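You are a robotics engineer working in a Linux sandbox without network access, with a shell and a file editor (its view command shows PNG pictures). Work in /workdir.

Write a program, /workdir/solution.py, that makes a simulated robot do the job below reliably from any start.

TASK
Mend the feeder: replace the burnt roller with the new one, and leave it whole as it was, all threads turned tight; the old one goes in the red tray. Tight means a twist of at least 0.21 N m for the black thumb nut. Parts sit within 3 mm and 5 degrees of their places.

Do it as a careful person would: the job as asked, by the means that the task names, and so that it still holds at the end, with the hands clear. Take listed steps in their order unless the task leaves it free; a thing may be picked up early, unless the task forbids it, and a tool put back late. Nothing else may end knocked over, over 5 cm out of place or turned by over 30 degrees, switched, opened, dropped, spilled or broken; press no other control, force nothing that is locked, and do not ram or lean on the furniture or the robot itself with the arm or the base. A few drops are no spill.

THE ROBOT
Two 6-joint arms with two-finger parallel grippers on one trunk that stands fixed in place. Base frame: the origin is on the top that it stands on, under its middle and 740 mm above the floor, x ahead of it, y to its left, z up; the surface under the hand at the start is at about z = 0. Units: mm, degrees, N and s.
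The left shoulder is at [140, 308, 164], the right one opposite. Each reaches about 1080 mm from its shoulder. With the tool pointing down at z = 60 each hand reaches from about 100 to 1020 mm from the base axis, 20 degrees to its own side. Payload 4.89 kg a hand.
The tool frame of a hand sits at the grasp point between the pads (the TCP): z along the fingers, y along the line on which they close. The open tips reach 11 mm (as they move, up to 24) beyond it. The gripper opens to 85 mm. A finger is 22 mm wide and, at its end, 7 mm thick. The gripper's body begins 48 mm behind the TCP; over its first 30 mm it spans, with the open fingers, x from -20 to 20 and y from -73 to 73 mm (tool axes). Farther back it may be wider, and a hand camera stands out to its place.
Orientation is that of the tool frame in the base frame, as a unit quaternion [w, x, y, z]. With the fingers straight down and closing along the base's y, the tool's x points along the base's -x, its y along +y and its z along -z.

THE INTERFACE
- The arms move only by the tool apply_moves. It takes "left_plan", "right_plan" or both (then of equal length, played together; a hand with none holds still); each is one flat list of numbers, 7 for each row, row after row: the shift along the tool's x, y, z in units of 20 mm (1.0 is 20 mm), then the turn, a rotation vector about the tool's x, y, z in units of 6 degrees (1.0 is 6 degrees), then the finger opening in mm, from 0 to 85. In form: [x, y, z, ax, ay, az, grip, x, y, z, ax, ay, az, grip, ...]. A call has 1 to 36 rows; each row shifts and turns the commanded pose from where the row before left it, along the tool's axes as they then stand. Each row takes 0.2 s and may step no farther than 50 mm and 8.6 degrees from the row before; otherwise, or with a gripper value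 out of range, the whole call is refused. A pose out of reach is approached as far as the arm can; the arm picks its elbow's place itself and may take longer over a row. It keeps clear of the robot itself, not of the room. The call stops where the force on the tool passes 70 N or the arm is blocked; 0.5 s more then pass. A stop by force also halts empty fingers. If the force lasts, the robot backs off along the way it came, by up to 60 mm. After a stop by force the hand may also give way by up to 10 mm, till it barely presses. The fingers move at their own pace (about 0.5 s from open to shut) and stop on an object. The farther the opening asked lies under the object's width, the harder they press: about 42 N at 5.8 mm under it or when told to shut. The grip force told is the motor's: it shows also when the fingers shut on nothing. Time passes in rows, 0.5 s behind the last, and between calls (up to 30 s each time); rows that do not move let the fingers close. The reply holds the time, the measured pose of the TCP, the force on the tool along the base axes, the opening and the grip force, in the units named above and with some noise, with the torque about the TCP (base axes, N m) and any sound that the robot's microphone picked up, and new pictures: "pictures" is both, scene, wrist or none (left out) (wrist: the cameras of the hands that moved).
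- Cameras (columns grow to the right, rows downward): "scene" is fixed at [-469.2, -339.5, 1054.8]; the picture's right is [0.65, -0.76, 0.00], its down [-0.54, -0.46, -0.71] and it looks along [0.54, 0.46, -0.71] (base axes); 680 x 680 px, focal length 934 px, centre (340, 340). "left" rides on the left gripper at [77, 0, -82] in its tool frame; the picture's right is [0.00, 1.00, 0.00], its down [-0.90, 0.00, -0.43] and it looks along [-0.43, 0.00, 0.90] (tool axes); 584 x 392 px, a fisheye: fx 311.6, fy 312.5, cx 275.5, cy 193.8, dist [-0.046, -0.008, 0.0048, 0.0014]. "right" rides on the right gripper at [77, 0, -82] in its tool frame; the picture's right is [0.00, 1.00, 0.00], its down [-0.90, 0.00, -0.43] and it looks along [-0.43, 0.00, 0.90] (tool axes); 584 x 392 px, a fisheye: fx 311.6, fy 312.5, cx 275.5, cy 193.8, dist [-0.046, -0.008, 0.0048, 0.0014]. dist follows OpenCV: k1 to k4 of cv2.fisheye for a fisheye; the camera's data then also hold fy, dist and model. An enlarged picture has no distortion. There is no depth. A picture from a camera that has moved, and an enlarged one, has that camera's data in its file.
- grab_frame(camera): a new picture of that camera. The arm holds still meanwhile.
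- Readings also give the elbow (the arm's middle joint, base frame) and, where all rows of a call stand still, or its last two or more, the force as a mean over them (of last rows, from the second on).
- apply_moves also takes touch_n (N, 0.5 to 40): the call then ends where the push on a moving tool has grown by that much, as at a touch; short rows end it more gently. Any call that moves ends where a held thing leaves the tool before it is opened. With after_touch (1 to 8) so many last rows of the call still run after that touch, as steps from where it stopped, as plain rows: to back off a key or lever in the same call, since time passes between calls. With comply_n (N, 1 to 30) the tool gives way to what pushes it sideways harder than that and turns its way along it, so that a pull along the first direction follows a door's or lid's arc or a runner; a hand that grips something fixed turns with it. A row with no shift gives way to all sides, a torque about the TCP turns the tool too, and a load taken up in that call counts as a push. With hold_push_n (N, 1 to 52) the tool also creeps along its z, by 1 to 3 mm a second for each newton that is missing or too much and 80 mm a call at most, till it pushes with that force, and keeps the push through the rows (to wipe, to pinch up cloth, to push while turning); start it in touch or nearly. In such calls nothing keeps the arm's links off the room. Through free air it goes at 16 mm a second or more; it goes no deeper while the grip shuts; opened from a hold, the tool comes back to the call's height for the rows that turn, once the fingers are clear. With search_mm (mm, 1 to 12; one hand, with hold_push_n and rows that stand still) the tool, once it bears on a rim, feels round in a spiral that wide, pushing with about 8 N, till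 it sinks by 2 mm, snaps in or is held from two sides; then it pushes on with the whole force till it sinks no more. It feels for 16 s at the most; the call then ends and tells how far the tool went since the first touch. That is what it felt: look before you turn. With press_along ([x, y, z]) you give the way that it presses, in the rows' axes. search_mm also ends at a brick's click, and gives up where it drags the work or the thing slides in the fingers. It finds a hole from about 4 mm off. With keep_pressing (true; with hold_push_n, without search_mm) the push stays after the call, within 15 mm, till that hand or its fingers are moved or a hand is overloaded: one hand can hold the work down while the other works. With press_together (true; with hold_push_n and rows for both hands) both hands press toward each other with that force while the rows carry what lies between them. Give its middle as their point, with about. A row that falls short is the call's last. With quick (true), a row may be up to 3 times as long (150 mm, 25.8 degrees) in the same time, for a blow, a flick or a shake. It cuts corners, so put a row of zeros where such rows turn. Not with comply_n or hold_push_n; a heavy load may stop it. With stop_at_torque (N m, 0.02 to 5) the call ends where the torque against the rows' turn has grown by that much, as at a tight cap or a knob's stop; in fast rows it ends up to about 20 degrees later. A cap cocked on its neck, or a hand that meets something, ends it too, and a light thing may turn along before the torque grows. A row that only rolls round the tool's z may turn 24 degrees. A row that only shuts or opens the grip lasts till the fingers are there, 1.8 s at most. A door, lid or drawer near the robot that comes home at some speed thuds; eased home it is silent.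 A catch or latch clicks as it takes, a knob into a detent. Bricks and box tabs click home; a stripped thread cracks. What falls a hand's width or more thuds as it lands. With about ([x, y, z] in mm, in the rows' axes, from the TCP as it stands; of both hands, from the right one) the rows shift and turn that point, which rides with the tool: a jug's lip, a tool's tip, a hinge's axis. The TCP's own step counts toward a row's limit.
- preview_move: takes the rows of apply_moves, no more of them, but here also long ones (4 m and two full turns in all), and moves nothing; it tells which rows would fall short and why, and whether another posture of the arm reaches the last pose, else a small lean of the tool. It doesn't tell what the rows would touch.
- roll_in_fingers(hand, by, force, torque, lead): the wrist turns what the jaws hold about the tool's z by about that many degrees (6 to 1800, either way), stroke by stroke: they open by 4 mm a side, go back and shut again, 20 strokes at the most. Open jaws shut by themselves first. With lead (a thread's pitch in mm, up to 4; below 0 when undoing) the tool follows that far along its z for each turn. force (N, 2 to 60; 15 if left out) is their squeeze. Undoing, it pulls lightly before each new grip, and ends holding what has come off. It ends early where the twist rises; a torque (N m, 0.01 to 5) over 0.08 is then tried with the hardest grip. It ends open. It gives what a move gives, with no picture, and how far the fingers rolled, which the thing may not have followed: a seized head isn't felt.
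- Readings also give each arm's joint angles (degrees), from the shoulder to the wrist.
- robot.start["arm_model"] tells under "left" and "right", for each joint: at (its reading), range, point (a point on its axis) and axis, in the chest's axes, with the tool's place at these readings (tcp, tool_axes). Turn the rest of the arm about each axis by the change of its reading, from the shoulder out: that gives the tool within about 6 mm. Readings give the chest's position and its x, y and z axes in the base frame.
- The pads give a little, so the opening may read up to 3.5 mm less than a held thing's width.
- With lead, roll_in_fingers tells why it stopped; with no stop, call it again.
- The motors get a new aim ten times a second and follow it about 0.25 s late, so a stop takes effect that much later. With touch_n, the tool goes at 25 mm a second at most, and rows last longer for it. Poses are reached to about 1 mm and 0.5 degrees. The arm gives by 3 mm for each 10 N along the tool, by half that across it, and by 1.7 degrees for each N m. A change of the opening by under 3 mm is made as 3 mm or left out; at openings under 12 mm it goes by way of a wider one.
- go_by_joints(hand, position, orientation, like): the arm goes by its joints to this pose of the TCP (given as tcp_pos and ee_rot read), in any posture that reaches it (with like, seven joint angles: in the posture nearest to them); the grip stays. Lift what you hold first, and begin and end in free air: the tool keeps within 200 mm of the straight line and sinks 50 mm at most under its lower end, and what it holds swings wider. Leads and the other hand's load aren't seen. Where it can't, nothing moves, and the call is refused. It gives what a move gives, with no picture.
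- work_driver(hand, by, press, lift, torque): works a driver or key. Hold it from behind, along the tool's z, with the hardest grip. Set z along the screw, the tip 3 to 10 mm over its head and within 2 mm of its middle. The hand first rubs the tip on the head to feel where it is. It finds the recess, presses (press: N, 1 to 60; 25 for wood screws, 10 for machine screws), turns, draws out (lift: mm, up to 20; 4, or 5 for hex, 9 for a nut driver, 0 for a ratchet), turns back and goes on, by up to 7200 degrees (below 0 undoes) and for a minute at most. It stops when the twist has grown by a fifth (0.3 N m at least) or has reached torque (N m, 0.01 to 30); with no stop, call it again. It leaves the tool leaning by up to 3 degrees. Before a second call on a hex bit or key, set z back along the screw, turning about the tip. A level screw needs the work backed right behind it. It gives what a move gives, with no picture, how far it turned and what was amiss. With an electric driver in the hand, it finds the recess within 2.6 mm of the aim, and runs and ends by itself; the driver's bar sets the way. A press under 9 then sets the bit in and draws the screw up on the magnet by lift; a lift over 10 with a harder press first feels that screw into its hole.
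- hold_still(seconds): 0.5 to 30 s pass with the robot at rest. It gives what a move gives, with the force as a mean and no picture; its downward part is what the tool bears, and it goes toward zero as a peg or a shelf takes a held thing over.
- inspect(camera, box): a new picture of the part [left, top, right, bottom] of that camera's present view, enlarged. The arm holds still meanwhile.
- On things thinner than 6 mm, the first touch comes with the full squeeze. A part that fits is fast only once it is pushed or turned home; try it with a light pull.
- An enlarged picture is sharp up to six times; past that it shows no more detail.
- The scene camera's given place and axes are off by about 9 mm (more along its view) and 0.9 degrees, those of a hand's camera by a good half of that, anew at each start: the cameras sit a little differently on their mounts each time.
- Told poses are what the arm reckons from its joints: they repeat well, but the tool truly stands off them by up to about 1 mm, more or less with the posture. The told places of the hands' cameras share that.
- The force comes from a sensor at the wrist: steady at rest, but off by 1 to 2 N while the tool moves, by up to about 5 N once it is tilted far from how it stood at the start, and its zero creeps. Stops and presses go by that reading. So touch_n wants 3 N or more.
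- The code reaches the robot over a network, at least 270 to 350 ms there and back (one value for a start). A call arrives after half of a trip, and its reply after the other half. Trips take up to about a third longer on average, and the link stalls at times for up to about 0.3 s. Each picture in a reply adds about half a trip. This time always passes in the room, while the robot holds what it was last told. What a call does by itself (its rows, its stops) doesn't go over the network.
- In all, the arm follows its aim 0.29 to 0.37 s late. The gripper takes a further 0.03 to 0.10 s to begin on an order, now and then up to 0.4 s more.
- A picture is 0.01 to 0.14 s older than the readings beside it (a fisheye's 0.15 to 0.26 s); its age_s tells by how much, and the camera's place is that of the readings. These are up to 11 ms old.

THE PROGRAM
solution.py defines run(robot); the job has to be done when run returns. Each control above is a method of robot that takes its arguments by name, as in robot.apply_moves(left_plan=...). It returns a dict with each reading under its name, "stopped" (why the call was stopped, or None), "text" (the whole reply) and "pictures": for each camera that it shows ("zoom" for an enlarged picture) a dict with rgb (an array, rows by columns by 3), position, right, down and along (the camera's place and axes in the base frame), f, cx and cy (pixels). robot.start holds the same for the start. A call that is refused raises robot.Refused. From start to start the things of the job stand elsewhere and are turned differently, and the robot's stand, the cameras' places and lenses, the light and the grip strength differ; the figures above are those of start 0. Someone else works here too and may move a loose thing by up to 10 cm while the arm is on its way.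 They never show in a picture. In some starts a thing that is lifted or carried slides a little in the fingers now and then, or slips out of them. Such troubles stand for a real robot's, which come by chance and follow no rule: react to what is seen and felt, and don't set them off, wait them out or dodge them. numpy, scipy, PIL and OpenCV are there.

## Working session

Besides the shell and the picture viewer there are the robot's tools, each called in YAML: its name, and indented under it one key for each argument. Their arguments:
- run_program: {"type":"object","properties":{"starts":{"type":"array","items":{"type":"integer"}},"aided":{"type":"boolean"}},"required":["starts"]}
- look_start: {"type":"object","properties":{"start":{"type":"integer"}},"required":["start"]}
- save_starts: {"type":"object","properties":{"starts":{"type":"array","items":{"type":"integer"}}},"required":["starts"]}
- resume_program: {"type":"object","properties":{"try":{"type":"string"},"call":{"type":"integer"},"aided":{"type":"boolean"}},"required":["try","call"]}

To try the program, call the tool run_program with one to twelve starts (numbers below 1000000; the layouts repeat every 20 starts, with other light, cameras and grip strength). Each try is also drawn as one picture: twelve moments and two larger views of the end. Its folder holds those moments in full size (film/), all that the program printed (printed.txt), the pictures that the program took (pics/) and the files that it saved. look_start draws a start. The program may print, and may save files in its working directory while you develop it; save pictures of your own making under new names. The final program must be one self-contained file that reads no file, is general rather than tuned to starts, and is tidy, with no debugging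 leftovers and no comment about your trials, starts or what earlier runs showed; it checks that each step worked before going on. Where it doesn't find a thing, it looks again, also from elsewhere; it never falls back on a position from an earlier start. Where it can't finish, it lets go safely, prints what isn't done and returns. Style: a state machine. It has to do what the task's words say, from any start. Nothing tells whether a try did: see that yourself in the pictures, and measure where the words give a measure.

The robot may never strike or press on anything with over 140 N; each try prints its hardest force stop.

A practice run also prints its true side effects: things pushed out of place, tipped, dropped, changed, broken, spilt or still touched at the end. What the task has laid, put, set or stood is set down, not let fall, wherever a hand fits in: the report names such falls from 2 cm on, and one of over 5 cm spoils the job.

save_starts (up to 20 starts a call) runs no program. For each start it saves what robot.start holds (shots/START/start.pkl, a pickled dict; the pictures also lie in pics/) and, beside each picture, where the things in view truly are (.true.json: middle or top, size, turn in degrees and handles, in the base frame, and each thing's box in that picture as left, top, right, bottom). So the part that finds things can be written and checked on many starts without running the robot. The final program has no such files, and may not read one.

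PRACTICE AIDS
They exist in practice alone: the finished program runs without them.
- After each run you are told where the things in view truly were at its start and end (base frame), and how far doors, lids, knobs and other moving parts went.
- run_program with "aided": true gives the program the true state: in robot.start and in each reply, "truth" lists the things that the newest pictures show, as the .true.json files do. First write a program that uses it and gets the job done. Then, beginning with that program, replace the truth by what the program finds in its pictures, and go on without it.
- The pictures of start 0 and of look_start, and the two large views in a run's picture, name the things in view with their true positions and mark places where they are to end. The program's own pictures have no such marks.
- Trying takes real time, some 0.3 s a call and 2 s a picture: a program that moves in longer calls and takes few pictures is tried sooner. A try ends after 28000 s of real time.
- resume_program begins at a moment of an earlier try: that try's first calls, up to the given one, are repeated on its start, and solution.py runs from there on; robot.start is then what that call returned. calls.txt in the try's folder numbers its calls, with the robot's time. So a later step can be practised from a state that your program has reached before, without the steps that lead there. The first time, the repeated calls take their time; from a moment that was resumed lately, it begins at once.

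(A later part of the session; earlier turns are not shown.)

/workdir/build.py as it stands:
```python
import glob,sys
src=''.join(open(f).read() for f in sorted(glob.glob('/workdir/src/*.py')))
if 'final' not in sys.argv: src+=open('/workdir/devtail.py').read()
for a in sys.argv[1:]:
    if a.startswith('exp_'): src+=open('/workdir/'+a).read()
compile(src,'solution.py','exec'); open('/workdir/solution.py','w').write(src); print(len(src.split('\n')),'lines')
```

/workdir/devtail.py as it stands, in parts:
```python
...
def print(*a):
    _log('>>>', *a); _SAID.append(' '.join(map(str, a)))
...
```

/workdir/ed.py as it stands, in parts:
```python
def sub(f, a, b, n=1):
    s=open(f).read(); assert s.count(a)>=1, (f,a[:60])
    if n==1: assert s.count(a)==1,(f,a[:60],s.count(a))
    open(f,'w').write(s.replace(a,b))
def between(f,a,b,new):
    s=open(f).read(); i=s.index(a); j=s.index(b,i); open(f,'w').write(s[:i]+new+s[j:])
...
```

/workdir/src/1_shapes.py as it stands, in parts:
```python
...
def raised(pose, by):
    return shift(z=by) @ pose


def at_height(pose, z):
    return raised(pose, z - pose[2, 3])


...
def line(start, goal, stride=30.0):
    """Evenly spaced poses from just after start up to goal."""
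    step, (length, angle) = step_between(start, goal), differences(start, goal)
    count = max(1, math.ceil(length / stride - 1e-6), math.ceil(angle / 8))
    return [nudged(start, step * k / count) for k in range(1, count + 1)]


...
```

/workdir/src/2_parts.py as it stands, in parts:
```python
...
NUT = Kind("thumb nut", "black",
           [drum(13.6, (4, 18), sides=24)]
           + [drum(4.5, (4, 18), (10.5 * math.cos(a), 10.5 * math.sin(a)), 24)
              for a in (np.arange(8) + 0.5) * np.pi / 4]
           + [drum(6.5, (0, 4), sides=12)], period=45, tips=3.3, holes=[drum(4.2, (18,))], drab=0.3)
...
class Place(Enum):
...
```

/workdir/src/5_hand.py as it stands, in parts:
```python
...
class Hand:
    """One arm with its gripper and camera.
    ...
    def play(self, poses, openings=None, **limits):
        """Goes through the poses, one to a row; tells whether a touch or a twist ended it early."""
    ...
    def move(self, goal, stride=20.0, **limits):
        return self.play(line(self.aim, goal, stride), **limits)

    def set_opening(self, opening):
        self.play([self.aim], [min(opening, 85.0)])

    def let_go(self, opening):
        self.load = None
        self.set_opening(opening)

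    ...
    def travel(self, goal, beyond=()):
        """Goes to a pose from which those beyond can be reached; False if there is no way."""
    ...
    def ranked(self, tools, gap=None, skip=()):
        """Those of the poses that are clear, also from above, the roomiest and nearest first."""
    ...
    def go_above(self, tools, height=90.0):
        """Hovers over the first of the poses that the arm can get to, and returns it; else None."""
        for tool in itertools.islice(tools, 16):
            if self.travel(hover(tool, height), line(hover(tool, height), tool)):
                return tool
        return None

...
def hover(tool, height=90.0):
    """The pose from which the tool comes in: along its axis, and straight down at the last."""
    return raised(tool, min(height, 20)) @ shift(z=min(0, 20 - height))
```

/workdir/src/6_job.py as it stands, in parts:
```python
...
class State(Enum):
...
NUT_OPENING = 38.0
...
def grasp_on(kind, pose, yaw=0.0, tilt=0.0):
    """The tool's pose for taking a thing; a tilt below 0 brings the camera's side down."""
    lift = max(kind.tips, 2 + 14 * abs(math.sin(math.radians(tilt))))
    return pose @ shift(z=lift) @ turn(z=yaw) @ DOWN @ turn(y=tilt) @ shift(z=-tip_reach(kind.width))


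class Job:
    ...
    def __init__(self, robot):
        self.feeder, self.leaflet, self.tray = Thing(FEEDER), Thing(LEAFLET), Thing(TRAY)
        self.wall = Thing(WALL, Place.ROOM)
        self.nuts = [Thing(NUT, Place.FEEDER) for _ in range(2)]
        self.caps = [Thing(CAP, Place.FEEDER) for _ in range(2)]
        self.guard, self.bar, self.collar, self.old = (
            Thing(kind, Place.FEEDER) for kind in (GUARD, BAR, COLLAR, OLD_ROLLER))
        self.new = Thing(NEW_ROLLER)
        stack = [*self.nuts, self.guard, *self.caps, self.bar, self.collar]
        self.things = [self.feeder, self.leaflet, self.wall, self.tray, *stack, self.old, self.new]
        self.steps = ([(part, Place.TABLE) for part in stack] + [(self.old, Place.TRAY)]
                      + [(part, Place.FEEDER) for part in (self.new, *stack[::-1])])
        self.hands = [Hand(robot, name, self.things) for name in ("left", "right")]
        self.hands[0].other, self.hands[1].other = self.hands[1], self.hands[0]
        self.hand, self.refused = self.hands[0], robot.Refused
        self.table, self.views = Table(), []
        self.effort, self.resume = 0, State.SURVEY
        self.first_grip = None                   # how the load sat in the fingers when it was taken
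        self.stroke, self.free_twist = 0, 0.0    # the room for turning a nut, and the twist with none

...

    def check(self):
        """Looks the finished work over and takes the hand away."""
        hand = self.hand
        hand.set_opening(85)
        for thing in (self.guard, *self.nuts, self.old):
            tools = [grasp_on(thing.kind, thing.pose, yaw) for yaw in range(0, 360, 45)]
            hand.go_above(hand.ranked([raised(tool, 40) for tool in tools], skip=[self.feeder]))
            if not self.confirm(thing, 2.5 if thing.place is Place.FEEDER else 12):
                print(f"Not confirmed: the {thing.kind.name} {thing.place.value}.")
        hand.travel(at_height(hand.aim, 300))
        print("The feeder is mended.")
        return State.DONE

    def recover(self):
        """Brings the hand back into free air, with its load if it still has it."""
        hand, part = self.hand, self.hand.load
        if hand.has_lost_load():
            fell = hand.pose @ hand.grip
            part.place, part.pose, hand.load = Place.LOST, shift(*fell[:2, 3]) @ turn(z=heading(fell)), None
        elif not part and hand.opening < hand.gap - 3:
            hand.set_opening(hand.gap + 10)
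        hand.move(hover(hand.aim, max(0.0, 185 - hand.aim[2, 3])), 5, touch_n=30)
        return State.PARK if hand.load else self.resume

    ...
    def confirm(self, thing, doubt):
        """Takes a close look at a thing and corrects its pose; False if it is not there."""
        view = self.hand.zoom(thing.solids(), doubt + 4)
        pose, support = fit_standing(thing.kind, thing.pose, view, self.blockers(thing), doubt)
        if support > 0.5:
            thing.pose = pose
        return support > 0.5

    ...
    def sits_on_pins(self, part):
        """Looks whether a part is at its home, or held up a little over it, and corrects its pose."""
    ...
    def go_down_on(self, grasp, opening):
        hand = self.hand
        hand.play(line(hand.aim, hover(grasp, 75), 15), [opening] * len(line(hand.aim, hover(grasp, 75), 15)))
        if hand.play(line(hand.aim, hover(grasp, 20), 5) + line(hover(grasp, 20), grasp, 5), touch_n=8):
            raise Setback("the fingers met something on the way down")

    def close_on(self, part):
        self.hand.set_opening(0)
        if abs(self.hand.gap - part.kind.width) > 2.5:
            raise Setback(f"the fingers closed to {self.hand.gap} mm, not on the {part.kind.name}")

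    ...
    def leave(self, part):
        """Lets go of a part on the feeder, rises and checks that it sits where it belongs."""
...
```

```bash
cd /workdir && sed -n 331,800p src/6_job.py; cat devtail.py
```

```text
        hand.move(hover(hand.aim, max(0.0, 185 - hand.aim[2, 3])), 5, touch_n=30)
        return State.PARK if hand.load else self.resume

    def give_up(self):
        """Lets go safely and tells what is left."""
        for last_act in (self.recover, lambda: self.hand.load and self.park(),
                         lambda: self.hand.travel(at_height(self.hand.aim, 300))):
            try:
                last_act()
            except (Setback, self.refused) as trouble:
                print(f"While letting go: {trouble}.")
        for part, goal in self.steps:
            print(f"Not done: the {part.kind.name} {goal.value}.")
        return State.DONE

    # Finding things

    def place_feeder(self, guard):
        self.feeder.pose = at_height(guard, 0)
        seats = [(self.guard, 0, 88), (self.bar, 0, 78), (self.nuts[0], -STUD, 91), (self.nuts[1], STUD, 91),
                 (self.caps[0], -SHAFT, 88), (self.caps[1], SHAFT, 88)]
        for part, u, z in seats:
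            part.pose = part.home = self.feeder.pose @ shift(u, 0, z)

    def match_guard(self, guard, views):
        """Fits the feeder's place and the camera's seat together; tells whether the pictures agree."""
        self.hand.lens.mount = np.eye(4)
        for reaches, mount_doubt in (((14, 11, 8, 5), (6, 6, 6, 0.7, 0.7, 0.7)),
                                     ((3, 2, 1.2, 0.8), (3, 3, 3, 0.5, 0.5, 0.5))):
            self.place_feeder(guard)
            guard, support = fit(GUARD, guard, views, (10, 10, 0, 0, 0, 5), reaches,
                                 self.blockers(self.guard), mount_doubt)
        self.place_feeder(guard)
        return support > 0.5

    def place_wall(self, stances):
        """Takes the room to end just behind the farthest that has been seen bare or an arm has been."""
        back = inverse(self.feeder.pose)
        arms = carried(back, np.vstack([arm_balls(stance) for stance in stances if stance]))
        top = apply(back, self.table.cells[self.table.room_at(self.table.cells) > 20])
        self.wall.pose = self.feeder.pose @ shift(y=np.append(top[:, 1], arms[:, 1] + arms[:, 3]).max() + 5)

    def rest(self, hand):
        """Moves an arm high up over the table and as far from the feeder as there is room for."""
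        obstacles = hand.surroundings()
        rests = [upright_tool(hand.side, base_of(hand.side) @ turn(z=azimuth) @ shift(radius, 0, 560), 0)
                 for azimuth in range(-90, 91, 5) for radius in (290, 340, 400)]
        rests = [rest for rest in rests if hand.clearance(rest, obstacles) > 3]
        rests.sort(key=lambda rest: -min(self.table.room_at(rest[:3, 3]), 120) - min(apart(rest, self.feeder.pose), 600))
        if not any(hand.travel(rest) for rest in rests[:8]):
            raise Setback("the idle arm cannot get out of the way")

    def look_round(self, hand):
        self.views.append(hand.look())
        self.table.add(self.views[-1])

    def blockers(self, thing, same=None):
        """The solids that may hide some of a thing."""
        solids = self.hand.load.kind.at(self.hand.pose @ self.hand.grip) if self.hand.load else []
        others = [other for other in self.things if other not in (thing, same) and other.pose is not None]
        if thing.place is not Place.FEEDER:
            return solids + [solid for other in others for solid in other.solids()
                             if other.place is Place.TABLE and (thing.place, other) != (Place.TRAY, self.tray)]
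        top = thing.pose[2, 3] + (3 if thing is self.guard else thing.kind.height)
        pins = [drum(5, (top, z), (side * u, 0), 12) for side in (-1, 1)
                for u, z in ((STUD, STUD_TOP), (SHAFT, SHAFT_TOP))
                if z > top and not (thing is self.guard and u == SHAFT)]
        return ([apply(self.feeder.pose, pin) for pin in pins]
                + [solid for other in others for solid in other.solids()
                   if other.place is Place.FEEDER and other.pose[2, 3] >= thing.pose[2, 3]
                   and (other.kind is NUT or other.kind is thing.kind)])

    def confirm(self, thing, doubt):
        """Takes a close look at a thing and corrects its pose; False if it is not there."""
        view = self.hand.zoom(thing.solids(), doubt + 4)
        pose, support = fit_standing(thing.kind, thing.pose, view, self.blockers(thing), doubt)
        if support > 0.5:
            thing.pose = pose
        return support > 0.5

    def is_still_there(self, part):
        view = self.hand.zoom(part.solids(), 6)
        return fit(part.kind, part.pose, [view], (1.5, 1.5, 0, 0, 0, 1), (2.5, 2.5), self.blockers(part))[1] > 0.6

    def sits_on_pins(self, part):
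        """Looks whether a part is at its home, or held up a little over it, and corrects its pose."""
        hand, seated = self.hand, Thing(part.kind, Place.FEEDER)
        seated.pose = part.home
        if apart(hand.aim, part.home) > 5 or hand.aim[2, 3] > part.home[2, 3] + 160:
            tools = [grasp_on(part.kind, raised(part.home, 10), yaw) for yaw in (0, 180)]
            hand.go_above(hand.ranked(tools, skip=[self.feeder]))
        view = hand.zoom(seated.solids(), 14)
        doubt = (0.4, 0.4, 4, 0, 0, 10 if part.kind.period else 0)
        seeds = [raised(part.home, z) @ turn(z=yaw) for z in (0, 6) for yaw in (range(0, 45, 15) if part.kind is NUT else [0])]
        pose, support = max((fit(part.kind, seed, [view], doubt, (3, 2, 1.5, 1, 0.7), self.blockers(seated, part))
                             for seed in seeds), key=lambda result: result[1])
        if support > 0.5:
            part.pose = pose
        return support > 0.5

    def spot(self, thing, views):
        pose = best_of(match for view in views for match in find(thing.kind, view, self.blockers(thing)))
        if pose is not None:
            if thing.pose is not None and thing.kind.long and abs(wrap(heading(pose) - heading(thing.pose))) > 90:
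                pose = pose @ turn(z=180)
            thing.pose = pose
        return pose is not None

    def search(self, thing):
        """Looks for a thing round where it was last seen, and then all round the feeder."""
        hand = self.hand
        places = [] if thing.pose is None else [thing.pose @ shift(*off) for off in ((0, 0), (120, 0), (-120, 0))]
        places += [self.feeder.pose @ shift(u, v) for u in (0, 250, -250, 480, -480) for v in (-150, 120)]
        for place in places:
            tools = [shift(*place[:2, 3], 230) @ turn(z=yaw) @ DOWN @ turn(y=tilt)
                     for yaw in range(0, 360, 45) for tilt in (15, -10)]
            if any(hand.travel(hover(tool)) for tool in hand.ranked(tools)[:2]) and self.spot(thing, [hand.look()]):
                return
        raise Setback(f"the {thing.kind.name} is nowhere to be seen")

    def grip_as_seen(self):
        """The pose of the load in the tool's frame, by the camera; None if its outline does not fit."""
        hand, kind = self.hand, self.hand.load.kind
        held = hand.pose @ hand.grip
        doubt = (4, 0.5, 4, 0.5, 6, 10 if kind is NUT else 0.5)
        pose, support = fit(kind, held, [hand.zoom(kind.at(held), 6)], doubt, (5, 3, 1.5, 1, 0.7))
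        return inverse(hand.pose) @ pose if support > 0.3 else None

    def has_slid(self):
        """Compares the load with how it looked when it was taken."""
        before, now = self.first_grip, self.grip_as_seen()
        if before is None or now is None:
            return before is not None
        step = step_between(before, now)
        return np.hypot(step[0], step[2]) > 1.5 or abs(step[4]) > 2.5

    # Taking things

    def grasps(self, part):
        """The clear ways to take a part, by tilt; a long one is always taken the same way round."""
        hand, kind = self.hand, part.kind
        mounted = part.place is Place.FEEDER
        yaws = range(0, 360, 180 if mounted or kind.long else kind.period or 15)
        if kind.long and not mounted:
            yaws = [0]
        for tilt in [0] if mounted else part.tilts or (0, -10, 10, -20, 20, -30, 30, -40):
            yield from hand.ranked([grasp_on(kind, part.pose, yaw, tilt) for yaw in yaws], kind.opening,
                                   [part, self.feeder] if mounted else [part])[:3]

    def reach_for(self, part):
        """Hovers over a part, following it if it has been moved, and returns the pose to take it in."""
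        hand = self.hand
        hand.set_opening(part.kind.opening)
        for _ in range(5):
            grasp = hand.go_above(self.grasps(part))
            if grasp is None:
                if part.place is not Place.FEEDER:
                    self.search(part)
                raise Setback(f"the {part.kind.name} cannot be reached")
            part.pose = before = part.pose @ turn(z=heading(grasp) - heading(part.pose))
            if self.confirm(part, 2.5 if part.place is Place.FEEDER else 12):
                grasp = part.pose @ inverse(before) @ grasp
                if apart(before, part.pose) < 6 and posture(hand.side, grasp):
                    return grasp
            elif part.place is Place.FEEDER:
                raise Setback(f"the {part.kind.name} is not on the feeder")
            else:
                break
        part.place = Place.LOST
        raise Setback(f"the {part.kind.name} is not where it was seen")

    def go_down_on(self, grasp, opening):
        hand = self.hand
        hand.play(line(hand.aim, hover(grasp, 75), 15), [opening] * len(line(hand.aim, hover(grasp, 75), 15)))
        if hand.play(line(hand.aim, hover(grasp, 20), 5) + line(hover(grasp, 20), grasp, 5), touch_n=8):
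            raise Setback("the fingers met something on the way down")

    def close_on(self, part):
        self.hand.set_opening(0)
        if abs(self.hand.gap - part.kind.width) > 2.5:
            raise Setback(f"the fingers closed to {self.hand.gap} mm, not on the {part.kind.name}")

    def take_up(self, part, grip):
        """Lifts the part in the fingers clear of what it stood on."""
        hand, mounted = self.hand, part.place is Place.FEEDER
        hand.load, hand.grip, part.place, part.fast = part, grip, Place.HAND, False
        self.first_grip = self.grip_as_seen() if self.steps[0][1] is Place.FEEDER else None
        if not mounted:
            hand.play(line(hand.aim, raised(hand.aim, 20), 7) + line(raised(hand.aim, 20), hover(hand.aim, 60), 14))
        elif hand.move(raised(hand.aim, OVER_FEEDER - (hand.aim @ grip)[2, 3]), 4, touch_n=40):
            hand.let_go(part.kind.opening)
            part.place, part.pose = Place.FEEDER, part.home
            raise Setback(f"the {part.kind.name} sticks")

    # Putting things down

    def bare_places(self, kind):
        """Places on the table with room for a part, the handiest first."""
        hand, places, costs = self.hand, [], []
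        spots = self.table.cells[::2, ::2].reshape(-1, 3)
        reach = np.linalg.norm(spots - base_of(hand.side)[:3, 3], axis=1)
        past_trunk = np.linalg.norm(np.linspace(spots, self.feeder.pose[:3, 3], 12), axis=2).min(0)
        spots = spots[(reach > 270) & (reach < 720) & (past_trunk > 150) & (self.table.room_at(spots) > 40)]
        for yaw in heading(self.feeder.pose) + np.arange(0, 180, 30 if kind.long else 180):
            balls = carried(turn(z=yaw), load_balls(kind)) + np.pad(spots, ((0, 0), (0, 1)))[:, None]
            room = np.minimum(self.table.room_at(balls) - kind.width / 2,
                              distances(balls.reshape(-1, 4), hand.surroundings()).reshape(balls.shape[:2])).min(1)
            places += [(spot, yaw) for spot in spots[room > 35]]
            costs += list((np.linalg.norm(spots - self.feeder.pose[:3, 3], axis=1)
                           - 2 * np.minimum(room, 70))[room > 35])
        tried = []
        for index in np.argsort(costs):
            spot, yaw = places[index]
            if all(np.linalg.norm(spot - other) > 35 for other in tried):
                tried.append(spot)
                yield shift(*spot) @ turn(z=yaw)

    def looks_bare(self, place, kind):
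        """Checks from above that nothing has come to lie where a part is to go."""
        hand = self.hand
        shown, green = self.table.read(hand.look(), [apply(hand.pose @ hand.grip, 1.15 * s) for s in kind.solids])
        local = np.abs(apply(inverse(place), self.table.cells))
        shown &= (local[..., 0] < kind.length / 2 + 15) & (local[..., 1] < kind.width / 2 + 15)
        return (shown & ~green).sum() < 4 + 0.1 * shown.sum()

    def ways_into_tray(self, grip):
        for offsets in (((0, 0),), [(x, y) for x in (-18, 18) for y in (-8, 8)],
                        [(x, y) for x in (-33, 33) for y in (-16, 0, 16)]):
            yield from self.hand.ranked([self.tray.pose @ shift(x, y, TRAY_FLOOR) @ turn(z=yaw) @ inverse(grip)
                                         for x, y in offsets for yaw in range(0, 360, 15)], OLD_ROLLER.opening)[:4]

    def set_down(self, tool, place):
        """Lowers the load until it stands, lets go and checks that it has stayed there."""
        hand, part = self.hand, self.hand.load
        touched = (hand.play(line(hand.aim, hover(tool, 20), 5) + line(hover(tool, 20), raised(tool, 6), 3), touch_n=6)
                   or hand.move(raised(tool, -5), 1, touch_n=4))
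        if not touched or hand.pose[2, 3] - tool[2, 3] > 18:
            raise Setback(f"the {part.kind.name} found no footing")
        hand.let_go(part.kind.opening)
        stood = tool @ hand.grip
        part.place, part.pose = place, shift(*stood[:3, 3]) @ turn(z=heading(stood))
        hand.play(line(hand.aim, hover(tool, 20), 8) + line(hover(tool, 20), hover(tool), 20))
        if not self.confirm(part, 12):
            part.place = Place.LOST

    def thread_on(self, part, seat):
        """Feels a part onto its pins, trying a little to each side wherever it sticks."""
        hand = self.hand
        top = STUD_TOP if part.kind.long or part.kind is NUT else SHAFT_TOP
        entry = top - part.home[2, 3] + 3
        slack = {NUT: 10.0, CAP: 6.5}.get(part.kind, 1.5)
        offsets = [(0, 0)] + [(radius * math.cos(a), radius * math.sin(a))
                              for radius in (1.2, 2.4) for a in np.arange(6) * np.pi / 3 + radius]
        hand.move(raised(seat, entry), 5, touch_n=8)
        for offset in offsets:
            goal = shift(*offset) @ seat
            if offset != (0, 0):
                hand.move(at_height(goal, hand.pose[2, 3] + 2.5), 2)
            hand.move(raised(goal, -4), 2, touch_n=7 if part.kind.long else 5)
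            if hand.pose[2, 3] - seat[2, 3] < slack:
                return
        raise Setback(f"the {part.kind.name} does not go onto its pins")

    def leave(self, part):
        """Lets go of a part on the feeder, rises and checks that it sits where it belongs."""
        hand = self.hand
        hand.let_go(NUT_OPENING if part.kind is NUT else part.kind.opening)
        part.place, part.pose = Place.FEEDER, part.home
        hand.move(hover(hand.aim), 15)
        if not self.sits_on_pins(part) or differences(part.pose, part.home)[0] > 2:
            print(f"The {part.kind.name} does not look seated.")

    # Turning nuts

    def go_above_nut(self, nut, sense, height=90.0):
        """Hovers at the start of the longest clear stroke (1 tightens) and returns its angle."""
        hand = self.hand
        obstacles, grasp = hand.surroundings([self.feeder]), grasp_on(NUT, nut.home)
        rolls = np.arange(-165, 166, 7.5)
        room = np.array([min(hand.clearance(upright_tool(hand.side, raised(grasp, z), roll), obstacles, NUT_OPENING)
                             for z in (0, 20, 50, 90)) for roll in rolls])
        for span in (315, 270, 225, 180, 135, 90, 45):
            least = np.lib.stride_tricks.sliding_window_view(np.minimum(room, 20), round(span / 7.5) + 1).min(1)
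            first = int(np.argmax(least - 0.01 * np.abs(rolls[:len(least)] + span / 2)))
            tool = upright_tool(hand.side, grasp, rolls[first] + (span if sense < 0 else 0))
            if least[first] > 0 and hand.travel(raised(tool, height), [tool, *helix(tool, sense * span)]):
                self.stroke = span
                return span
        raise Setback("there is no room to turn the thumb nut")

    def grip_anew(self, pose, angle):
        """Opens on a nut, rolls back and closes again."""
        back = helix(pose, angle)
        self.hand.play([pose] * 4 + back + back[-1:] * 3,
                       [0] * 3 + [NUT_OPENING] * (len(back) + 3) + [0])
        if abs(self.hand.gap - NUT.width) > 2.5:
            raise Setback("the thumb nut is no longer between the fingers")

    def turn_tight(self, room):
        """Turns on in small steps until the twist is enough or the room is used up; returns the angle."""
        hand, turned = self.hand, 0.0
        while (missing := TIGHT - (hand.twist - self.free_twist)) >= 0 and turned < min(room, 90) - 1:
            angle = min(np.clip(missing / 0.035, 2.5, 8), room - turned)
            hand.play(helix(hand.aim, angle, 0, 3))
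            turned += angle
        return turned


def best_of(matches):
    score, pose = max(matches, key=lambda match: match[0], default=(0, None))
    return pose if score > 0.35 else None


def run(robot):
    Job(robot).run()


# ---- development wrapper
import pickle as _pk, time as _tm, sys as _sys, traceback as _tb
_LOG = []; _T0 = _tm.time()
def _log(*a):
    with open('log.txt', 'a') as f: f.write(' '.join(str(x) for x in a) + '\n')
_print = print
_SAID = []
def print(*a):
    _log('>>>', *a); _SAID.append(' '.join(map(str, a)))
class _Proxy:
    def __init__(s, r): s._r = r; s.start = r.start; s.Refused = r.Refused; s.n = 0; s.t = 0
    def __getattr__(s, name):
        def call(**k):
            who = [f.f_code.co_name for f in _frames() if 'self' in f.f_locals and isinstance(f.f_locals['self'], Job) and f.f_code.co_name not in ('run',) and not f.f_code.co_name.startswith('<')]
            s.n += 1
            if s.n > 1000 or _tm.time() - _T0 > 3300: raise SystemError('WATCHDOG')
            r = getattr(s._r, name)(**k)
            extra = ' / '.join(l[:160] for l in r.get('text', '').split('\n') if l and not l.startswith(('left_', 'right_', 'time', 'chest', 'right joints allow', 'left joints allow', 'truth')))
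            extra = extra.replace('the force on the tool changed by as much as was asked', 'touch').split('; the commanded pose now lies')[0]
            if name == 'apply_moves':
                h = 'left' if 'left_plan' in k else 'right'; s.t = r['time']
                w, x, y, z = r[h + '_ee_rot']; R = np.eye(4); R[:3, :3] = Rotation.from_quat([x, y, z, w]).as_matrix()
                _log(f"{s.n} t{r['time']:.0f} {'<'.join(who[:2])} {h[0]}{len(k[h + '_plan']) // 7}", r[h + '_tcp_pos'], f"y{heading(R):.1f} l{180 - lean_of(R):.1f} F", r.get(h + '_mean force') or r[h + '_force'], 'T', r[h + '_torque'], 'g', r[h + '_finger_gap'], r[h + '_finger_force'], {a: b for a, b in k.items() if 'plan' not in a} or '', extra)
            elif name == 'preview_move':
                if 'every row' not in extra: _log(s.n, 'PREVIEW', '<'.join(who[:2]), extra[:130])
            elif name not in ('inspect', 'grab_frame'): _log(s.n, name, k, extra)
            if r.get('truth'):
                s.truth = r['truth']
            return r
        return call
def _frames():
    f = _sys._getframe()
    while f: yield f; f = f.f_back
_N = [0]
def _dump(tag, kind, pose0, pose, support, view, blockers):
    _N[0] += 1; name = f'f{_N[0]:03d}_{tag}_{kind.name.split()[-1]}'
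    st = step_between(pose0, pose)
    tr = getattr(_JOB[0].hand.robot, 'truth', None) or []
    tr = tr['things'] if isinstance(tr, dict) else tr
    tr = [(t.get('centre'), t.get('yaw'), t.get('tilt')) for t in tr if kind.name.split()[-1] in t['name'] and 'centre' in t and np.hypot(*(np.array(t['centre'][:2]) - pose[:2, 3])) < 130]
    _log('   FIT', name, f'sup {support:.2f} step', np.round(st, 2).tolist(), 'at', np.round(pose[:3, 3], 1).tolist(), round(heading(pose), 1), tr or '')
    im = view.raw.copy(); P = outline(view, kind, pose, view.fingers() + list(blockers))[0]
    for p in (view.pixels(P) if len(P) else []): cv2.circle(im, (int(p[0] * 8), int(p[1] * 8)), 4, (0, 255, 255), -1, cv2.LINE_AA, 3)
    cv2.imwrite(name + '.jpg', im[..., ::-1])
    d = {k: v for k, v in view.__dict__.items() if k not in ('cache', 'lens', 'raw')}
    _pk.dump(dict(view=d, png=cv2.imencode('.png', view.raw)[1], lens=view.lens.__dict__, kind=kind.name, pose0=pose0, pose=pose, blockers=list(blockers)), open(name + '.pkl', 'wb'))
_fit_standing, _fit = fit_standing, fit
def fit_standing(kind, pose, view, blockers, doubt=10.0):
    r = _fit_standing(kind, pose, view, blockers, doubt); who = _sys._getframe(1).f_code.co_name
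    if who != 'find': _dump(_sys._getframe(2).f_code.co_name.strip('<>'), kind, pose, *r, view, blockers)
    return r
def fit(kind, pose, views, doubt, reaches, blockers=(), mount_doubt=(0,) * 6):
    r = _fit(kind, pose, views, doubt, reaches, blockers, mount_doubt); who = _sys._getframe(1).f_code.co_name
    if who == '<genexpr>' and _sys._getframe(2).f_code.co_name == 'sits_on_pins': who = 'sits_on_pins'
    if who in dir(Job): _dump(who, kind, pose, *r, views[-1], blockers)
    return r
_JOB = []
def run(robot):
    job = Job(_Proxy(robot)); _JOB.append(job); t0 = _tm.time()
    try: job.run()
    except Exception as e: _log(_tb.format_exc()); _print(_tb.format_exc()[-700:] if not isinstance(e, SystemError) else e)
    _print(f'{_tm.time() - t0:.0f}s real, cpu {_tm.process_time():.0f};', ' | '.join(dict.fromkeys(s[:80] for s in _SAID if not s.endswith(('on the table.', 'on the feeder.', 'in the red tray.')) or not s.startswith('The')))[:600])
```

```bash
cd /workdir && ls runs | tr '\n' ' ' | cut -c1-1500; echo; for f in runs/01[0-5]_*/log.txt; do grep -B2 -H "slipped out" $f | cut -c1-260; done | grep -v FIT | head -60
```

```text
002_start2 003_start13 004_start13 005_start13 006_start13 007_start13 008_start13 009_start13 009_start15 010_start0 010_start1 010_start11 010_start14 010_start16 010_start17 010_start18 010_start2 010_start4 010_start5 010_start7 010_start9 011_start0 011_start13 011_start18 011_start5 012_start0 012_start13 012_start18 012_start5 013_start13 014_start13 015_start101 015_start102 015_start103 015_start104 015_start106 015_start107 015_start109 015_start110 015_start111 015_start114 015_start116 015_start118 016_start200 016_start201 016_start202 016_start204 016_start205 016_start207 016_start209 016_start210 016_start213 016_start214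 016_start216 016_start217 

runs/011_start0/log.txt-193 t449 close_on<pick l1 [269.6, 227.6, 92.3] y90.2 l0.4 F [0.94, 0.76, 0.6] T [-0.09, 0.07, 0.01] g 24.0 41.0  
runs/011_start0/log.txt-194 t452 take_up<pick l17 [269.2, 227.6, 129.3] y90.2 l0.4 F [-0.1, 0.1, 1.5] T [0.0, -0.04, 0.0] g 15.9 0.0 {'touch_n': 40} stopped in row 11 (left hand): the held thing left the tool; the commanded pose is now the measured one
runs/011_start0/log.txt:>>> Setback in PICK: the collar slipped out of the fingers.
runs/012_start0/log.txt-77 t238 park l14 [160.3, 159.7, 119.4] y-134.4 l0.2 F [1.1, -0.4, 0.3] T [0.07, 0.15, 0.02] g 29.2 41.7  
runs/012_start0/log.txt-79 t243 set_down<park l20 [160.5, 159.7, 42.8] y-134.4 l0.2 F [0.4, 0.3, 1.3] T [-0.04, 0.03, 0.02] g 0.0 33.6 {'touch_n': 6} stopped in row 18 (left hand): the held thing left the tool; the commanded pose is now the measured one
runs/012_start0/log.txt:>>> Setback in PARK: the thumb nut slipped out of the fingers.
runs/015_start102/log.txt-46 t128 take_up<unscrew r8 [231.6, -204.1, 156.6] y0.2 l0.3 F [0.1, -0.2, 0.3] T [0.01, 0.0, 0.01] g 29.3 44.8 {'touch_n': 40} 
runs/015_start102/log.txt-48 t131 park r10 [399.9, -200.4, 117.9] y-15.6 l0.2 F [0.2, 0.1, 0.6] T [-0.03, 0.04, 0.0] g 0.0 36.4  heard: thud / stopped in row 10 (right hand): the held thing left the tool; the commanded pose is now the measured one
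runs/015_start102/log.txt:>>> Setback in PARK: the thumb nut slipped out of the fingers.
--
runs/015_start102/log.txt-230 t561 take_up<pick r6 [459.9, -519.9, 86.0] y14.3 l0.1 F [0.8, 0.2, -1.6] T [-0.02, 0.09, 0.01] g 34.0 44.9  
runs/015_start102/log.txt-232 t564 mount r20 [444.5, -451.2, 151.4] y38.5 l0.3 F [0.7, 0.1, 0.3] T [-0.02, 0.05, 0.0] g 0.0 31.8  heard: thud / stopped in row 7 (right hand): the held thing left the tool; the commanded pose is now the measured one
runs/015_start102/log.txt:>>> Setback in MOUNT: the bridge bar slipped out of the fingers.
runs/015_start106/log.txt-67 t176 unscrew r16 [291.6, -263.1, 120.7] y-39.0 l0.2 F [2.85, -3.64, -3.01] T [0.03, -0.01, -0.02] g 29.2 33.2  
runs/015_start106/log.txt-68 t179 take_up<unscrew r9 [291.4, -262.7, 152.3] y-39.2 l0.2 F [0.1, 0.4, 0.0] T [-0.08, 0.01, -0.02] g 0.0 26.9 {'touch_n': 40} stopped in row 8 (right hand): the held thing left the tool; the commanded pose is now the measured one
runs/015_start106/log.txt:>>> Setback in UNSCREW: the thumb nut slipped out of the fingers.
--
runs/015_start106/log.txt-92 t265 park r11 [260.2, -60.3, 117.2] y14.9 l0.1 F [0.8, -0.1, 1.0] T [0.01, 0.11, 0.02] g 28.9 32.6  
runs/015_start106/log.txt-94 t268 set_down<park r20 [260.2, -60.2, 77.7] y14.9 l0.2 F [0.6, -0.2, 0.6] T [0.03, 0.08, 0.01] g 0.0 27.0 {'touch_n': 6} stopped in row 9 (right hand): the held thing left the tool; the commanded pose is now the measured one
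runs/015_start106/log.txt:>>> Setback in PARK: the thumb nut slipped out of the fingers.
runs/015_start109/log.txt-180 t434 close_on<pick r1 [242.0, -214.6, 66.4] y-44.0 l0.3 F [2.56, 1.19, 0.86] T [-0.05, -0.03, 0.03] g 42.9 34.6  
runs/015_start109/log.txt-181 t438 take_up<pick r29 [241.3, -214.5, 133.5] y-44.0 l0.2 F [-0.5, 0.5, 0.0] T [-0.06, -0.07, 0.0] g 0.0 28.2 {'touch_n': 40} stopped in row 18 (right hand): the held thing left the tool; the commanded pose is now the measured one
runs/015_start109/log.txt:>>> Setback in PICK: the burnt roller slipped out of the fingers.
runs/015_start118/log.txt-196 t494 close_on<pick r1 [477.7, -365.0, 47.2] y-120.5 l15.1 F [-0.2, 0.05, -0.26] T [0.04, -0.03, 0.01] g 41.5 39.6  
runs/015_start118/log.txt-197 t496 take_up<pick r6 [472.1, -373.2, 105.8] y-120.5 l15.2 F [0.1, 0.5, -0.9] T [-0.07, 0.0, -0.04] g 7.2 4.3  stopped in row 6 (right hand): the held thing left the tool; the commanded pose is now the measured one
runs/015_start118/log.txt:>>> Setback in PICK: the burnt roller slipped out of the fingers.
```

```bash
cd /workdir && cat t12.py && cat dev.py && cat exp_drop.py && cat ed.py
```

```text
import dev,sys,time,numpy as np,cv2,re,glob,collections
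m=dev.module(); from fd import *
KINDS={k.name:k for k in m.__dict__.values() if isinstance(k,m.Kind)}
COLLARS={'201':(324,-121,6),'204':(245,-150,29),'205':(304,-102,6),'207':(362,-195,16),'209':(276,-214,24),'210':(161,-6,6),'213':(195,34,6),'214':(340,-247,38),'216':(237,45,24),'217':(130,-283,6)}
def cases():
    prev=collections.defaultdict(dict)
    for d in dev.drops():
        K=KINDS[d['kind']]; run=d['name'][:3]
        if K is COLLAR: d['truth']=dict(centre=COLLARS[run],tilt=-1,yaw=0); d['close']=[]
        T=[]
        for i,(n,pl,pose,home) in enumerate(d['things']):
            t=m.Thing(KINDS[n],m.Place[pl]); t.pose,t.home=prev[run].get(i,pose),home; T.append(t)
        t=d['truth']; c=np.array(t['centre'],float)
        prev[run][d['index']]=shift(*c)@turn(z=t['yaw'])@shift(z=-K.height/2)
        T[d['index']].place=Place.LOST; T[d['index']].pose=d['fell']
        if c[2]>-10 and d['name']!='216-5': yield d,K,c,T
def likely_places(kind, views, fell, feeder, obstacles):
    radius, height = kind.width / 2, (kind.width + kind.height) / 4
    grid = block(*[np.arange(-320, 321, 4)] * 2, (0,)) + (*fell[:2, 3], 0)
    local = np.abs(apply(inverse(feeder), grid))
    points = np.vstack([grid + (0, 0, height), *(grid[(local[:, 0] < u) & (local[:, 1] < v)] + (0, 0, z + kind.height / 2)
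                                               for u, v, z in ((125, 55, 18), (108, 24, 90), (46, 24, 112)))])
    points = points[distances(np.pad(points, ((0, 0), (0, 1))), obstacles) > 0.35 * min(kind.width, kind.height)]
    ring = drum(radius, (0,), sides=16)[:, :2]
    scores = []
    for view in views:
        pixels = view.pixels(points)
        spokes = (view.focal[0] / np.linalg.norm(points - view.pose[:3, 3], axis=1))[:, None, None] * ring
        inner, outer = pixels[:, None] + A * spokes, pixels[:, None] + B * spokes
        member, green = view.colour(kind.colour), view.colour('green')
        log = np.log(view.rgb() + 10)
        inside = view.sample(np.float32(np.maximum(member, E * kind.drab * (1 - green)) * view.clear()), inner)
        contrast = ramp(np.linalg.norm(view.sample(log, inner) - view.sample(log, outer), axis=2), 0.04, C)
        sides = inside * contrast * (1 - F * view.sample(member, outer))
        scores.append(np.minimum(sides[:, :8], sides[:, 8:]).mean(1) * view.within(pixels))
    score = np.sort(scores, axis=0)[-2:].mean(0) / (1 + np.hypot(*(points[:, :2] - fell[:2, 3]).T) / np.where(points[:,2]>height, G, Hh))
    while score.max() > 0.02:
        best = points[score.argmax()]
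        yield best, score.max()
        score[np.linalg.norm(points - best, axis=1) < 2 * radius] = 0
A,B,C,E,F,G,Hh=0.7,1.35,0.25,1.3,0.4,80,500
def obstacles(T):
    f=T[0].pose
    o=[crate(f,(-125,125),(-55,55),(0,18)),rod(*apply(f,[(-SHAFT,0,18),(-SHAFT,0,78)]),21.5)]+list(TRUNK)+[rod((60,s*420,0),(60,s*420,110),76) for s in (-1,1)]
    for t in T[1:]:
        if t.pose is not None and t.place is not Place.LOST:
            o+=[crate(t.pose,*zip(s.min(0),s.max(0)),is_round=t.kind.period<180) for s in (t.kind.solids if t.kind is GUARD else [np.vstack(t.kind.solids)])] if t.kind not in (LEAFLET,) else [crate(t.pose@shift(y=-70)@turn(x=-27),(-210,210),(0,200),(-10,310))]
    return o
def evaluate(data,show=False):
    R=[]
    for d,K,c,T,views in data:
        L=list(itertools.islice(likely_places(K,views,d['fell'],T[0].pose,obstacles(T)),12))
        e=[np.linalg.norm(p-c) for p,s in L]; k=[i for i,x in enumerate(e) if x<K.width*0.55]; R.append(k[0] if k else 99)
        if show and R[-1]>0: print(d['name'],K.name[:6],f"z{c[2]:.0f} t{d['truth']['tilt']}",'rank',R[-1], f'e{e[k[0]]:.0f} s{L[k[0]][1]:.2f}' if k else '', 'top',[round(float(s),2) for p,s in L[:3]], np.round(apply(inverse(T[0].pose),c)), np.round(apply(inverse(T[0].pose),L[0][0])))
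    R=np.array(R); return len(R),[(R<=k).sum() for k in (0,1,2,4,7)]
if __name__=='__main__':
    data=[(d,K,c,T,[dev.unpack(m,w) for w in d['wide']]) for d,K,c,T in cases() if not K.long]
    print(evaluate(data,True))
import pickle,json,numpy as np,cv2,glob,re
from t_top import proj
def truth(s):
    T={}
    for c in ['scene','left','right']:
        for t in json.load(open(f'/workdir/shots/{s%20}/pics/000_{c}.true.json'))['things']: T[t['name']]=t
    return T
def load(run,name): return pickle.load(open(f'/workdir/runs/{run}/{name}.pkl','rb'))
def feeder(s):
    g=truth(s)['orange guard']; c=np.array(g['centre'][:2]); y=g['yaw']
    if y==-45:
        u=np.array([1,-1])/2**.5; v=np.array([1,1])/2**.5; c=u*round(c@u,-1)+v*round(c@v,-1)
    return c,y
def Rz(a):
    a=np.radians(a); return np.array([[np.cos(a),-np.sin(a),0],[np.sin(a),np.cos(a),0],[0,0,1]])
STARTS=[0,1,2,4,5,7,9,11,14,16,17,18]
def grid(tiles,cols,out='/workdir/v/a.png'):
    h=max(t.shape[0] for t in tiles); w=max(t.shape[1] for t in tiles)
    im=np.zeros((h*((len(tiles)+cols-1)//cols),w*cols,3),np.uint8)
    for i,t in enumerate(tiles):
        if t.ndim==2: t=np.repeat(t[...,None],3,2)
        im[i//cols*h:i//cols*h+t.shape[0],i%cols*w:i%cols*w+t.shape[1]]=t
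    cv2.imwrite(out,im[...,::-1])
import types
def module(files=None):
    src=''.join(open(f).read() for f in (files or sorted(glob.glob('/workdir/src/*.py'))))
    m=types.ModuleType('fd'); import sys; sys.modules['fd']=m; exec(compile(src,'fd','exec'),m.__dict__); return m
def mkview(m,d,lens,h):
    st=d['state']; q=st[h+'_ee_rot']; T=m.shift(*st[h+'_tcp_pos']); T[:3,:3]=m.Rotation.from_quat([*q[1:],q[0]]).as_matrix()
    return m.View(d['pic'],lens,T,st[h+'_finger_gap'])
def draw(m,v,solids,blockers=(),size=None,fingers=True):
    im=v.raw.copy()
    P,N=m.outline(v,solids,v.fingers()+list(blockers))
    for p in v.pixels(P): cv2.circle(im,(int(p[0]*8),int(p[1]*8)),4,(0,255,255),-1,cv2.LINE_AA,3)
    if fingers and v.tool is not None:
        c,_=cv2.findContours(np.uint8(v.cover(v.fingers())),cv2.RETR_LIST,cv2.CHAIN_APPROX_NONE); cv2.drawContours(im,c,-1,(255,0,255),1)
    if size: im=cv2.resize(im,None,fx=size/im.shape[1],fy=size/im.shape[1],interpolation=cv2.INTER_AREA)
    return im
def draw(m,v,kind,pose,blockers=(),size=None,fingers=True,im=None):
    im=v.raw.copy() if im is None else im
    P,N,H=m.outline(v,kind,pose,v.fingers()+list(blockers))
    for p in (v.pixels(P) if len(P) else []): cv2.circle(im,(int(p[0]*8),int(p[1]*8)),4,(0,255,255),-1,cv2.LINE_AA,3)
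    if fingers and v.tool is not None:
        c,_=cv2.findContours(np.uint8(v.cover(v.fingers())),cv2.RETR_LIST,cv2.CHAIN_APPROX_NONE); cv2.drawContours(im,c,-1,(255,0,255),1)
    if size: im=cv2.resize(im,None,fx=size/im.shape[1],fy=size/im.shape[1],interpolation=cv2.INTER_AREA)
    return im
def dump(m,f,most=None):
    d=pickle.load(open(f,'rb')); v=m.View.__new__(m.View); v.__dict__.update(d['view']); v.cache={}; v.raw=cv2.imdecode(d['png'],1)
    v.lens=m.Lens(); v.lens.__dict__.update(d['lens'])
    if most:
        k=most/v.scale(d['pose'][:3,3])
        if k<1:
            n=int(v.width*k); k=n/v.width; v.raw=cv2.resize(v.raw,(n,n),interpolation=cv2.INTER_AREA); v.width=v.height=n; v.focal=v.focal*k; v.centre=(v.centre+.5)*k-.5
    K=[k for k in m.__dict__.values() if isinstance(k,m.Kind) and k.name==d['kind']][0]
    return v,K,d['pose0'],d['pose'],d['blockers']
def unpack(m,d):
    v=m.View.__new__(m.View); v.__dict__.update(d['view']); v.cache={}; v.raw=cv2.imdecode(d['png'],1)
    v.lens=m.Lens(); v.lens.__dict__.update(d['lens']); return v
def drops(pat='016_*'):
    for f in sorted(glob.glob(f'/workdir/runs/{pat}/drop*.pkl')):
        d=pickle.load(open(f,'rb')); d['name']=f.split('start')[1].replace('/drop','-').replace('.pkl',''); yield d
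def label(im,t,size=None):
    im=cv2.resize(im,(size,int(size*im.shape[0]/im.shape[1])),interpolation=cv2.INTER_AREA) if size else im.copy()
    cv2.putText(im,t,(2,12),cv2.FONT_HERSHEY_SIMPLEX,0.42,(255,255,0),1,cv2.LINE_AA); return im


# ---- experiment: drop parts beside their pins and record how they land
_DONE = set(); _RNG = np.random.default_rng(int(abs(hash(_tm.time()))) % 2**32)
def _pack(view):
    d = {k: v for k, v in view.__dict__.items() if k not in ('cache', 'lens', 'raw')}
    return dict(view=d, png=cv2.imencode('.png', view.raw)[1], lens=dict(view.lens.__dict__))
def _truth(hand):
    tr = getattr(hand.robot, 'truth', None) or []
    return tr['things'] if isinstance(tr, dict) else tr
_travel = Hand.travel
def _drop_travel(self, goal, beyond=()):
    job, part = _JOB[0], self.load
    if not part or id(part) in _DONE: return _travel(self, goal, beyond)
    _DONE.add(id(part))
    if part.kind.long and _RNG.random() < 0.55: return _travel(self, goal, beyond)
    if part is job.new:
        away = self.aim; _travel(self, goal, beyond); goal = away
    d = _RNG.uniform(4, 60); way = (goal - self.aim)[:2, 3]; way = way / np.linalg.norm(way)
    poses = line(self.aim, shift(*way * d) @ self.aim @ turn(z=_RNG.uniform(-0.25, 0.25) * d), 20)
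    self.load = None
    self.play(poses + poses[-1:] * 2, [0] * len(poses) + [part.kind.opening] * 2)
    fell = self.pose @ self.grip
    self.set_opening(85); self.move(at_height(self.aim, 200))
    part.pose = None
    wide, close, seen = [], [], {}
    key = part.kind.name.split()[-1] if 'roller' not in part.kind.name else part.kind.name
    def note():
        for t in _truth(self):
            if key in t['name'] and 'centre' in t: seen[tuple(t['centre'])] = t
    for yaws in ((0, 30, -30), (180, 150, 210), (90, 270)):
        tools = [shift(*fell[:2, 3], 230) @ turn(z=heading(job.feeder.pose) + 90 + yaw) @ DOWN @ turn(y=15) for yaw in yaws]
        if any(_travel(self, hover(tool)) for tool in self.ranked(tools)[:2]):
            wide.append(_pack(self.look())); note()
    others = [o.pose[:2, 3] for o in job.things if o.kind is part.kind and o.pose is not None]
    mine = [t for t in seen.values() if all(np.hypot(*(np.array(t['centre'][:2]) - o)) > 6 for o in others)]
    t = mine[0] if mine else None
    if t:
        c = np.array(t['centre']); loc = apply(inverse(job.feeder.pose), c)
        _print('DROP', part.kind.name, 'from', np.round(apply(inverse(job.feeder.pose), fell[:3, 3])).tolist(), 'to', np.round(loc).tolist(), 'tilt', t['tilt'])
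        for yaws in ((0, 30, -30), (180, 150, 210)):
            tools = [shift(*c[:2], max(c[2] + 25, 75)) @ turn(z=heading(job.feeder.pose) + 90 + yaw) @ DOWN for yaw in yaws]
            if any(_travel(self, hover(tool)) for tool in self.ranked([raised(x, 0) for x in tools], skip=[job.feeder])[:2]):
                close.append(_pack(self.zoom([c + part.kind.length / 2 * block((-1, 1), (-1, 1), (-0.5, 0.5))], 14)))
        part.pose = shift(*c[:2]) @ turn(z=t['yaw'])
    else:
        _print('DROP', part.kind.name, 'from', np.round(apply(inverse(job.feeder.pose), fell[:3, 3])).tolist(), 'not seen'); part.pose = shift(2000, 0)
    _pk.dump(dict(kind=part.kind.name, index=job.things.index(part), fell=fell, truth=t, wide=wide, close=close,
                  things=[(o.kind.name, o.place.name, o.pose, o.home) for o in job.things]), open(f'drop{len(_DONE)}.pkl', 'wb'))
    part.place = job.steps[0][1]
    if part is job.new: raise SystemError('experiment over')
    raise Setback('dropped')
Hand.travel = _drop_travel
_give_up = Job.give_up
PATIENCE = 12
def sub(f, a, b, n=1):
    s=open(f).read(); assert s.count(a)>=1, (f,a[:60])
    if n==1: assert s.count(a)==1,(f,a[:60],s.count(a))
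    open(f,'w').write(s.replace(a,b))
def between(f,a,b,new):
    s=open(f).read(); i=s.index(a); j=s.index(b,i); open(f,'w').write(s[:i]+new+s[j:])
G='src/1_shapes.py'; P='src/2_parts.py'; V='src/3_vision.py'; R='src/4_room.py'; H='src/5_hand.py'; J='src/6_job.py'
```

```bash
cd /workdir && cat > e1.py <<'EOF'
from ed import *
between(J,'    def check(self):','    def recover(self):','''    def check(self):
        """Looks the finished work over; a part that is not seen in its place is done once more."""
        hand = self.hand
        hand.set_opening(85)
        while self.unchecked:
            part = self.unchecked.pop()
            tools = [grasp_on(part.kind, raised(part.pose, 40), yaw) for yaw in range(0, 360, 45)]
            hand.go_above(hand.ranked(tools, skip=[self.feeder]))
            if not self.confirm(part, 2.5 if part.place is Place.FEEDER else 12):
                self.steps.append((part, part.place))
                part.place, part.fast = Place.LOST, False
                return State.NEXT
        hand.travel(at_height(hand.aim, 300))
        print("The feeder is mended.")
        return State.DONE

''')
sub(J,'''        self.hands = [Hand(robot''','''        self.unchecked = [self.old, *self.nuts]
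        self.hands = [Hand(robot''')
between(J,'    def leave(self, part):','    # Turning nuts','''    def leave(self, part):
        """Lets go of a part on the feeder and rises; unless it is seen to stay there, feels for it."""
        hand, grasp = self.hand, self.hand.aim
        opening = NUT_OPENING if part.kind is NUT else part.kind.opening
        hand.let_go(opening)
        part.place, part.pose = Place.LOST, part.home
        hand.move(hover(grasp), 15)
        if not self.sits_on_pins(part):
            self.go_down_on(grasp, opening)
            self.close_on(part)
            hand.set_opening(opening)
            hand.move(hover(grasp), 15)
        part.place, part.pose = Place.FEEDER, at_height(part.pose, part.home[2, 3])

''')
sub(J,'''        hand.play(line(hand.aim, hover(grasp, 75), 15), [opening] * len(line(hand.aim, hover(grasp, 75), 15)))
''','''        approach = line(hand.aim, hover(grasp, 75), 15)
        hand.play(approach, [opening] * len(approach))
''')
EOF
python3 e1.py && grep -h "sits_on_pins" runs/015_*/log.txt | awk '{print $2,$4}' | sed 's/f[0-9]*_sits_on_pins_//' | sort | awk '{a[$1]=a[$1]" "$2} END{for(k in a) print k, a[k]}' | cut -c1-900; grep -h "FIT.*check" runs/015_*/log.txt | awk '{print $2,$4}' | sed 's/f[0-9]*_check_//' | sort | awk '{a[$1]=a[$1]" "$2} END{for(k in a) print k, a[k]}'; python3 build.py; timeout 500 python3 mock.py 0 13 | tail -5
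```

```text
t445  r3
1639 lines
0 599s cpu 16s wall 285 arm 253 rest [ 388 -331] nut[-50,110] nut[89,-110] guard[249,90] cap[-190,109] cap[190,9] bar[-269,49] collar[-109,130] roller[227,-113] roller[109,-197]tilt20 []
13 560s cpu 14s wall 322 arm 317 rest [ 446 -523] nut[-9,150] nut[90,130] guard[-210,10] cap[-110,149] cap[-110,-129] bar[190,-170] collar[150,110] roller[264,25] []
```

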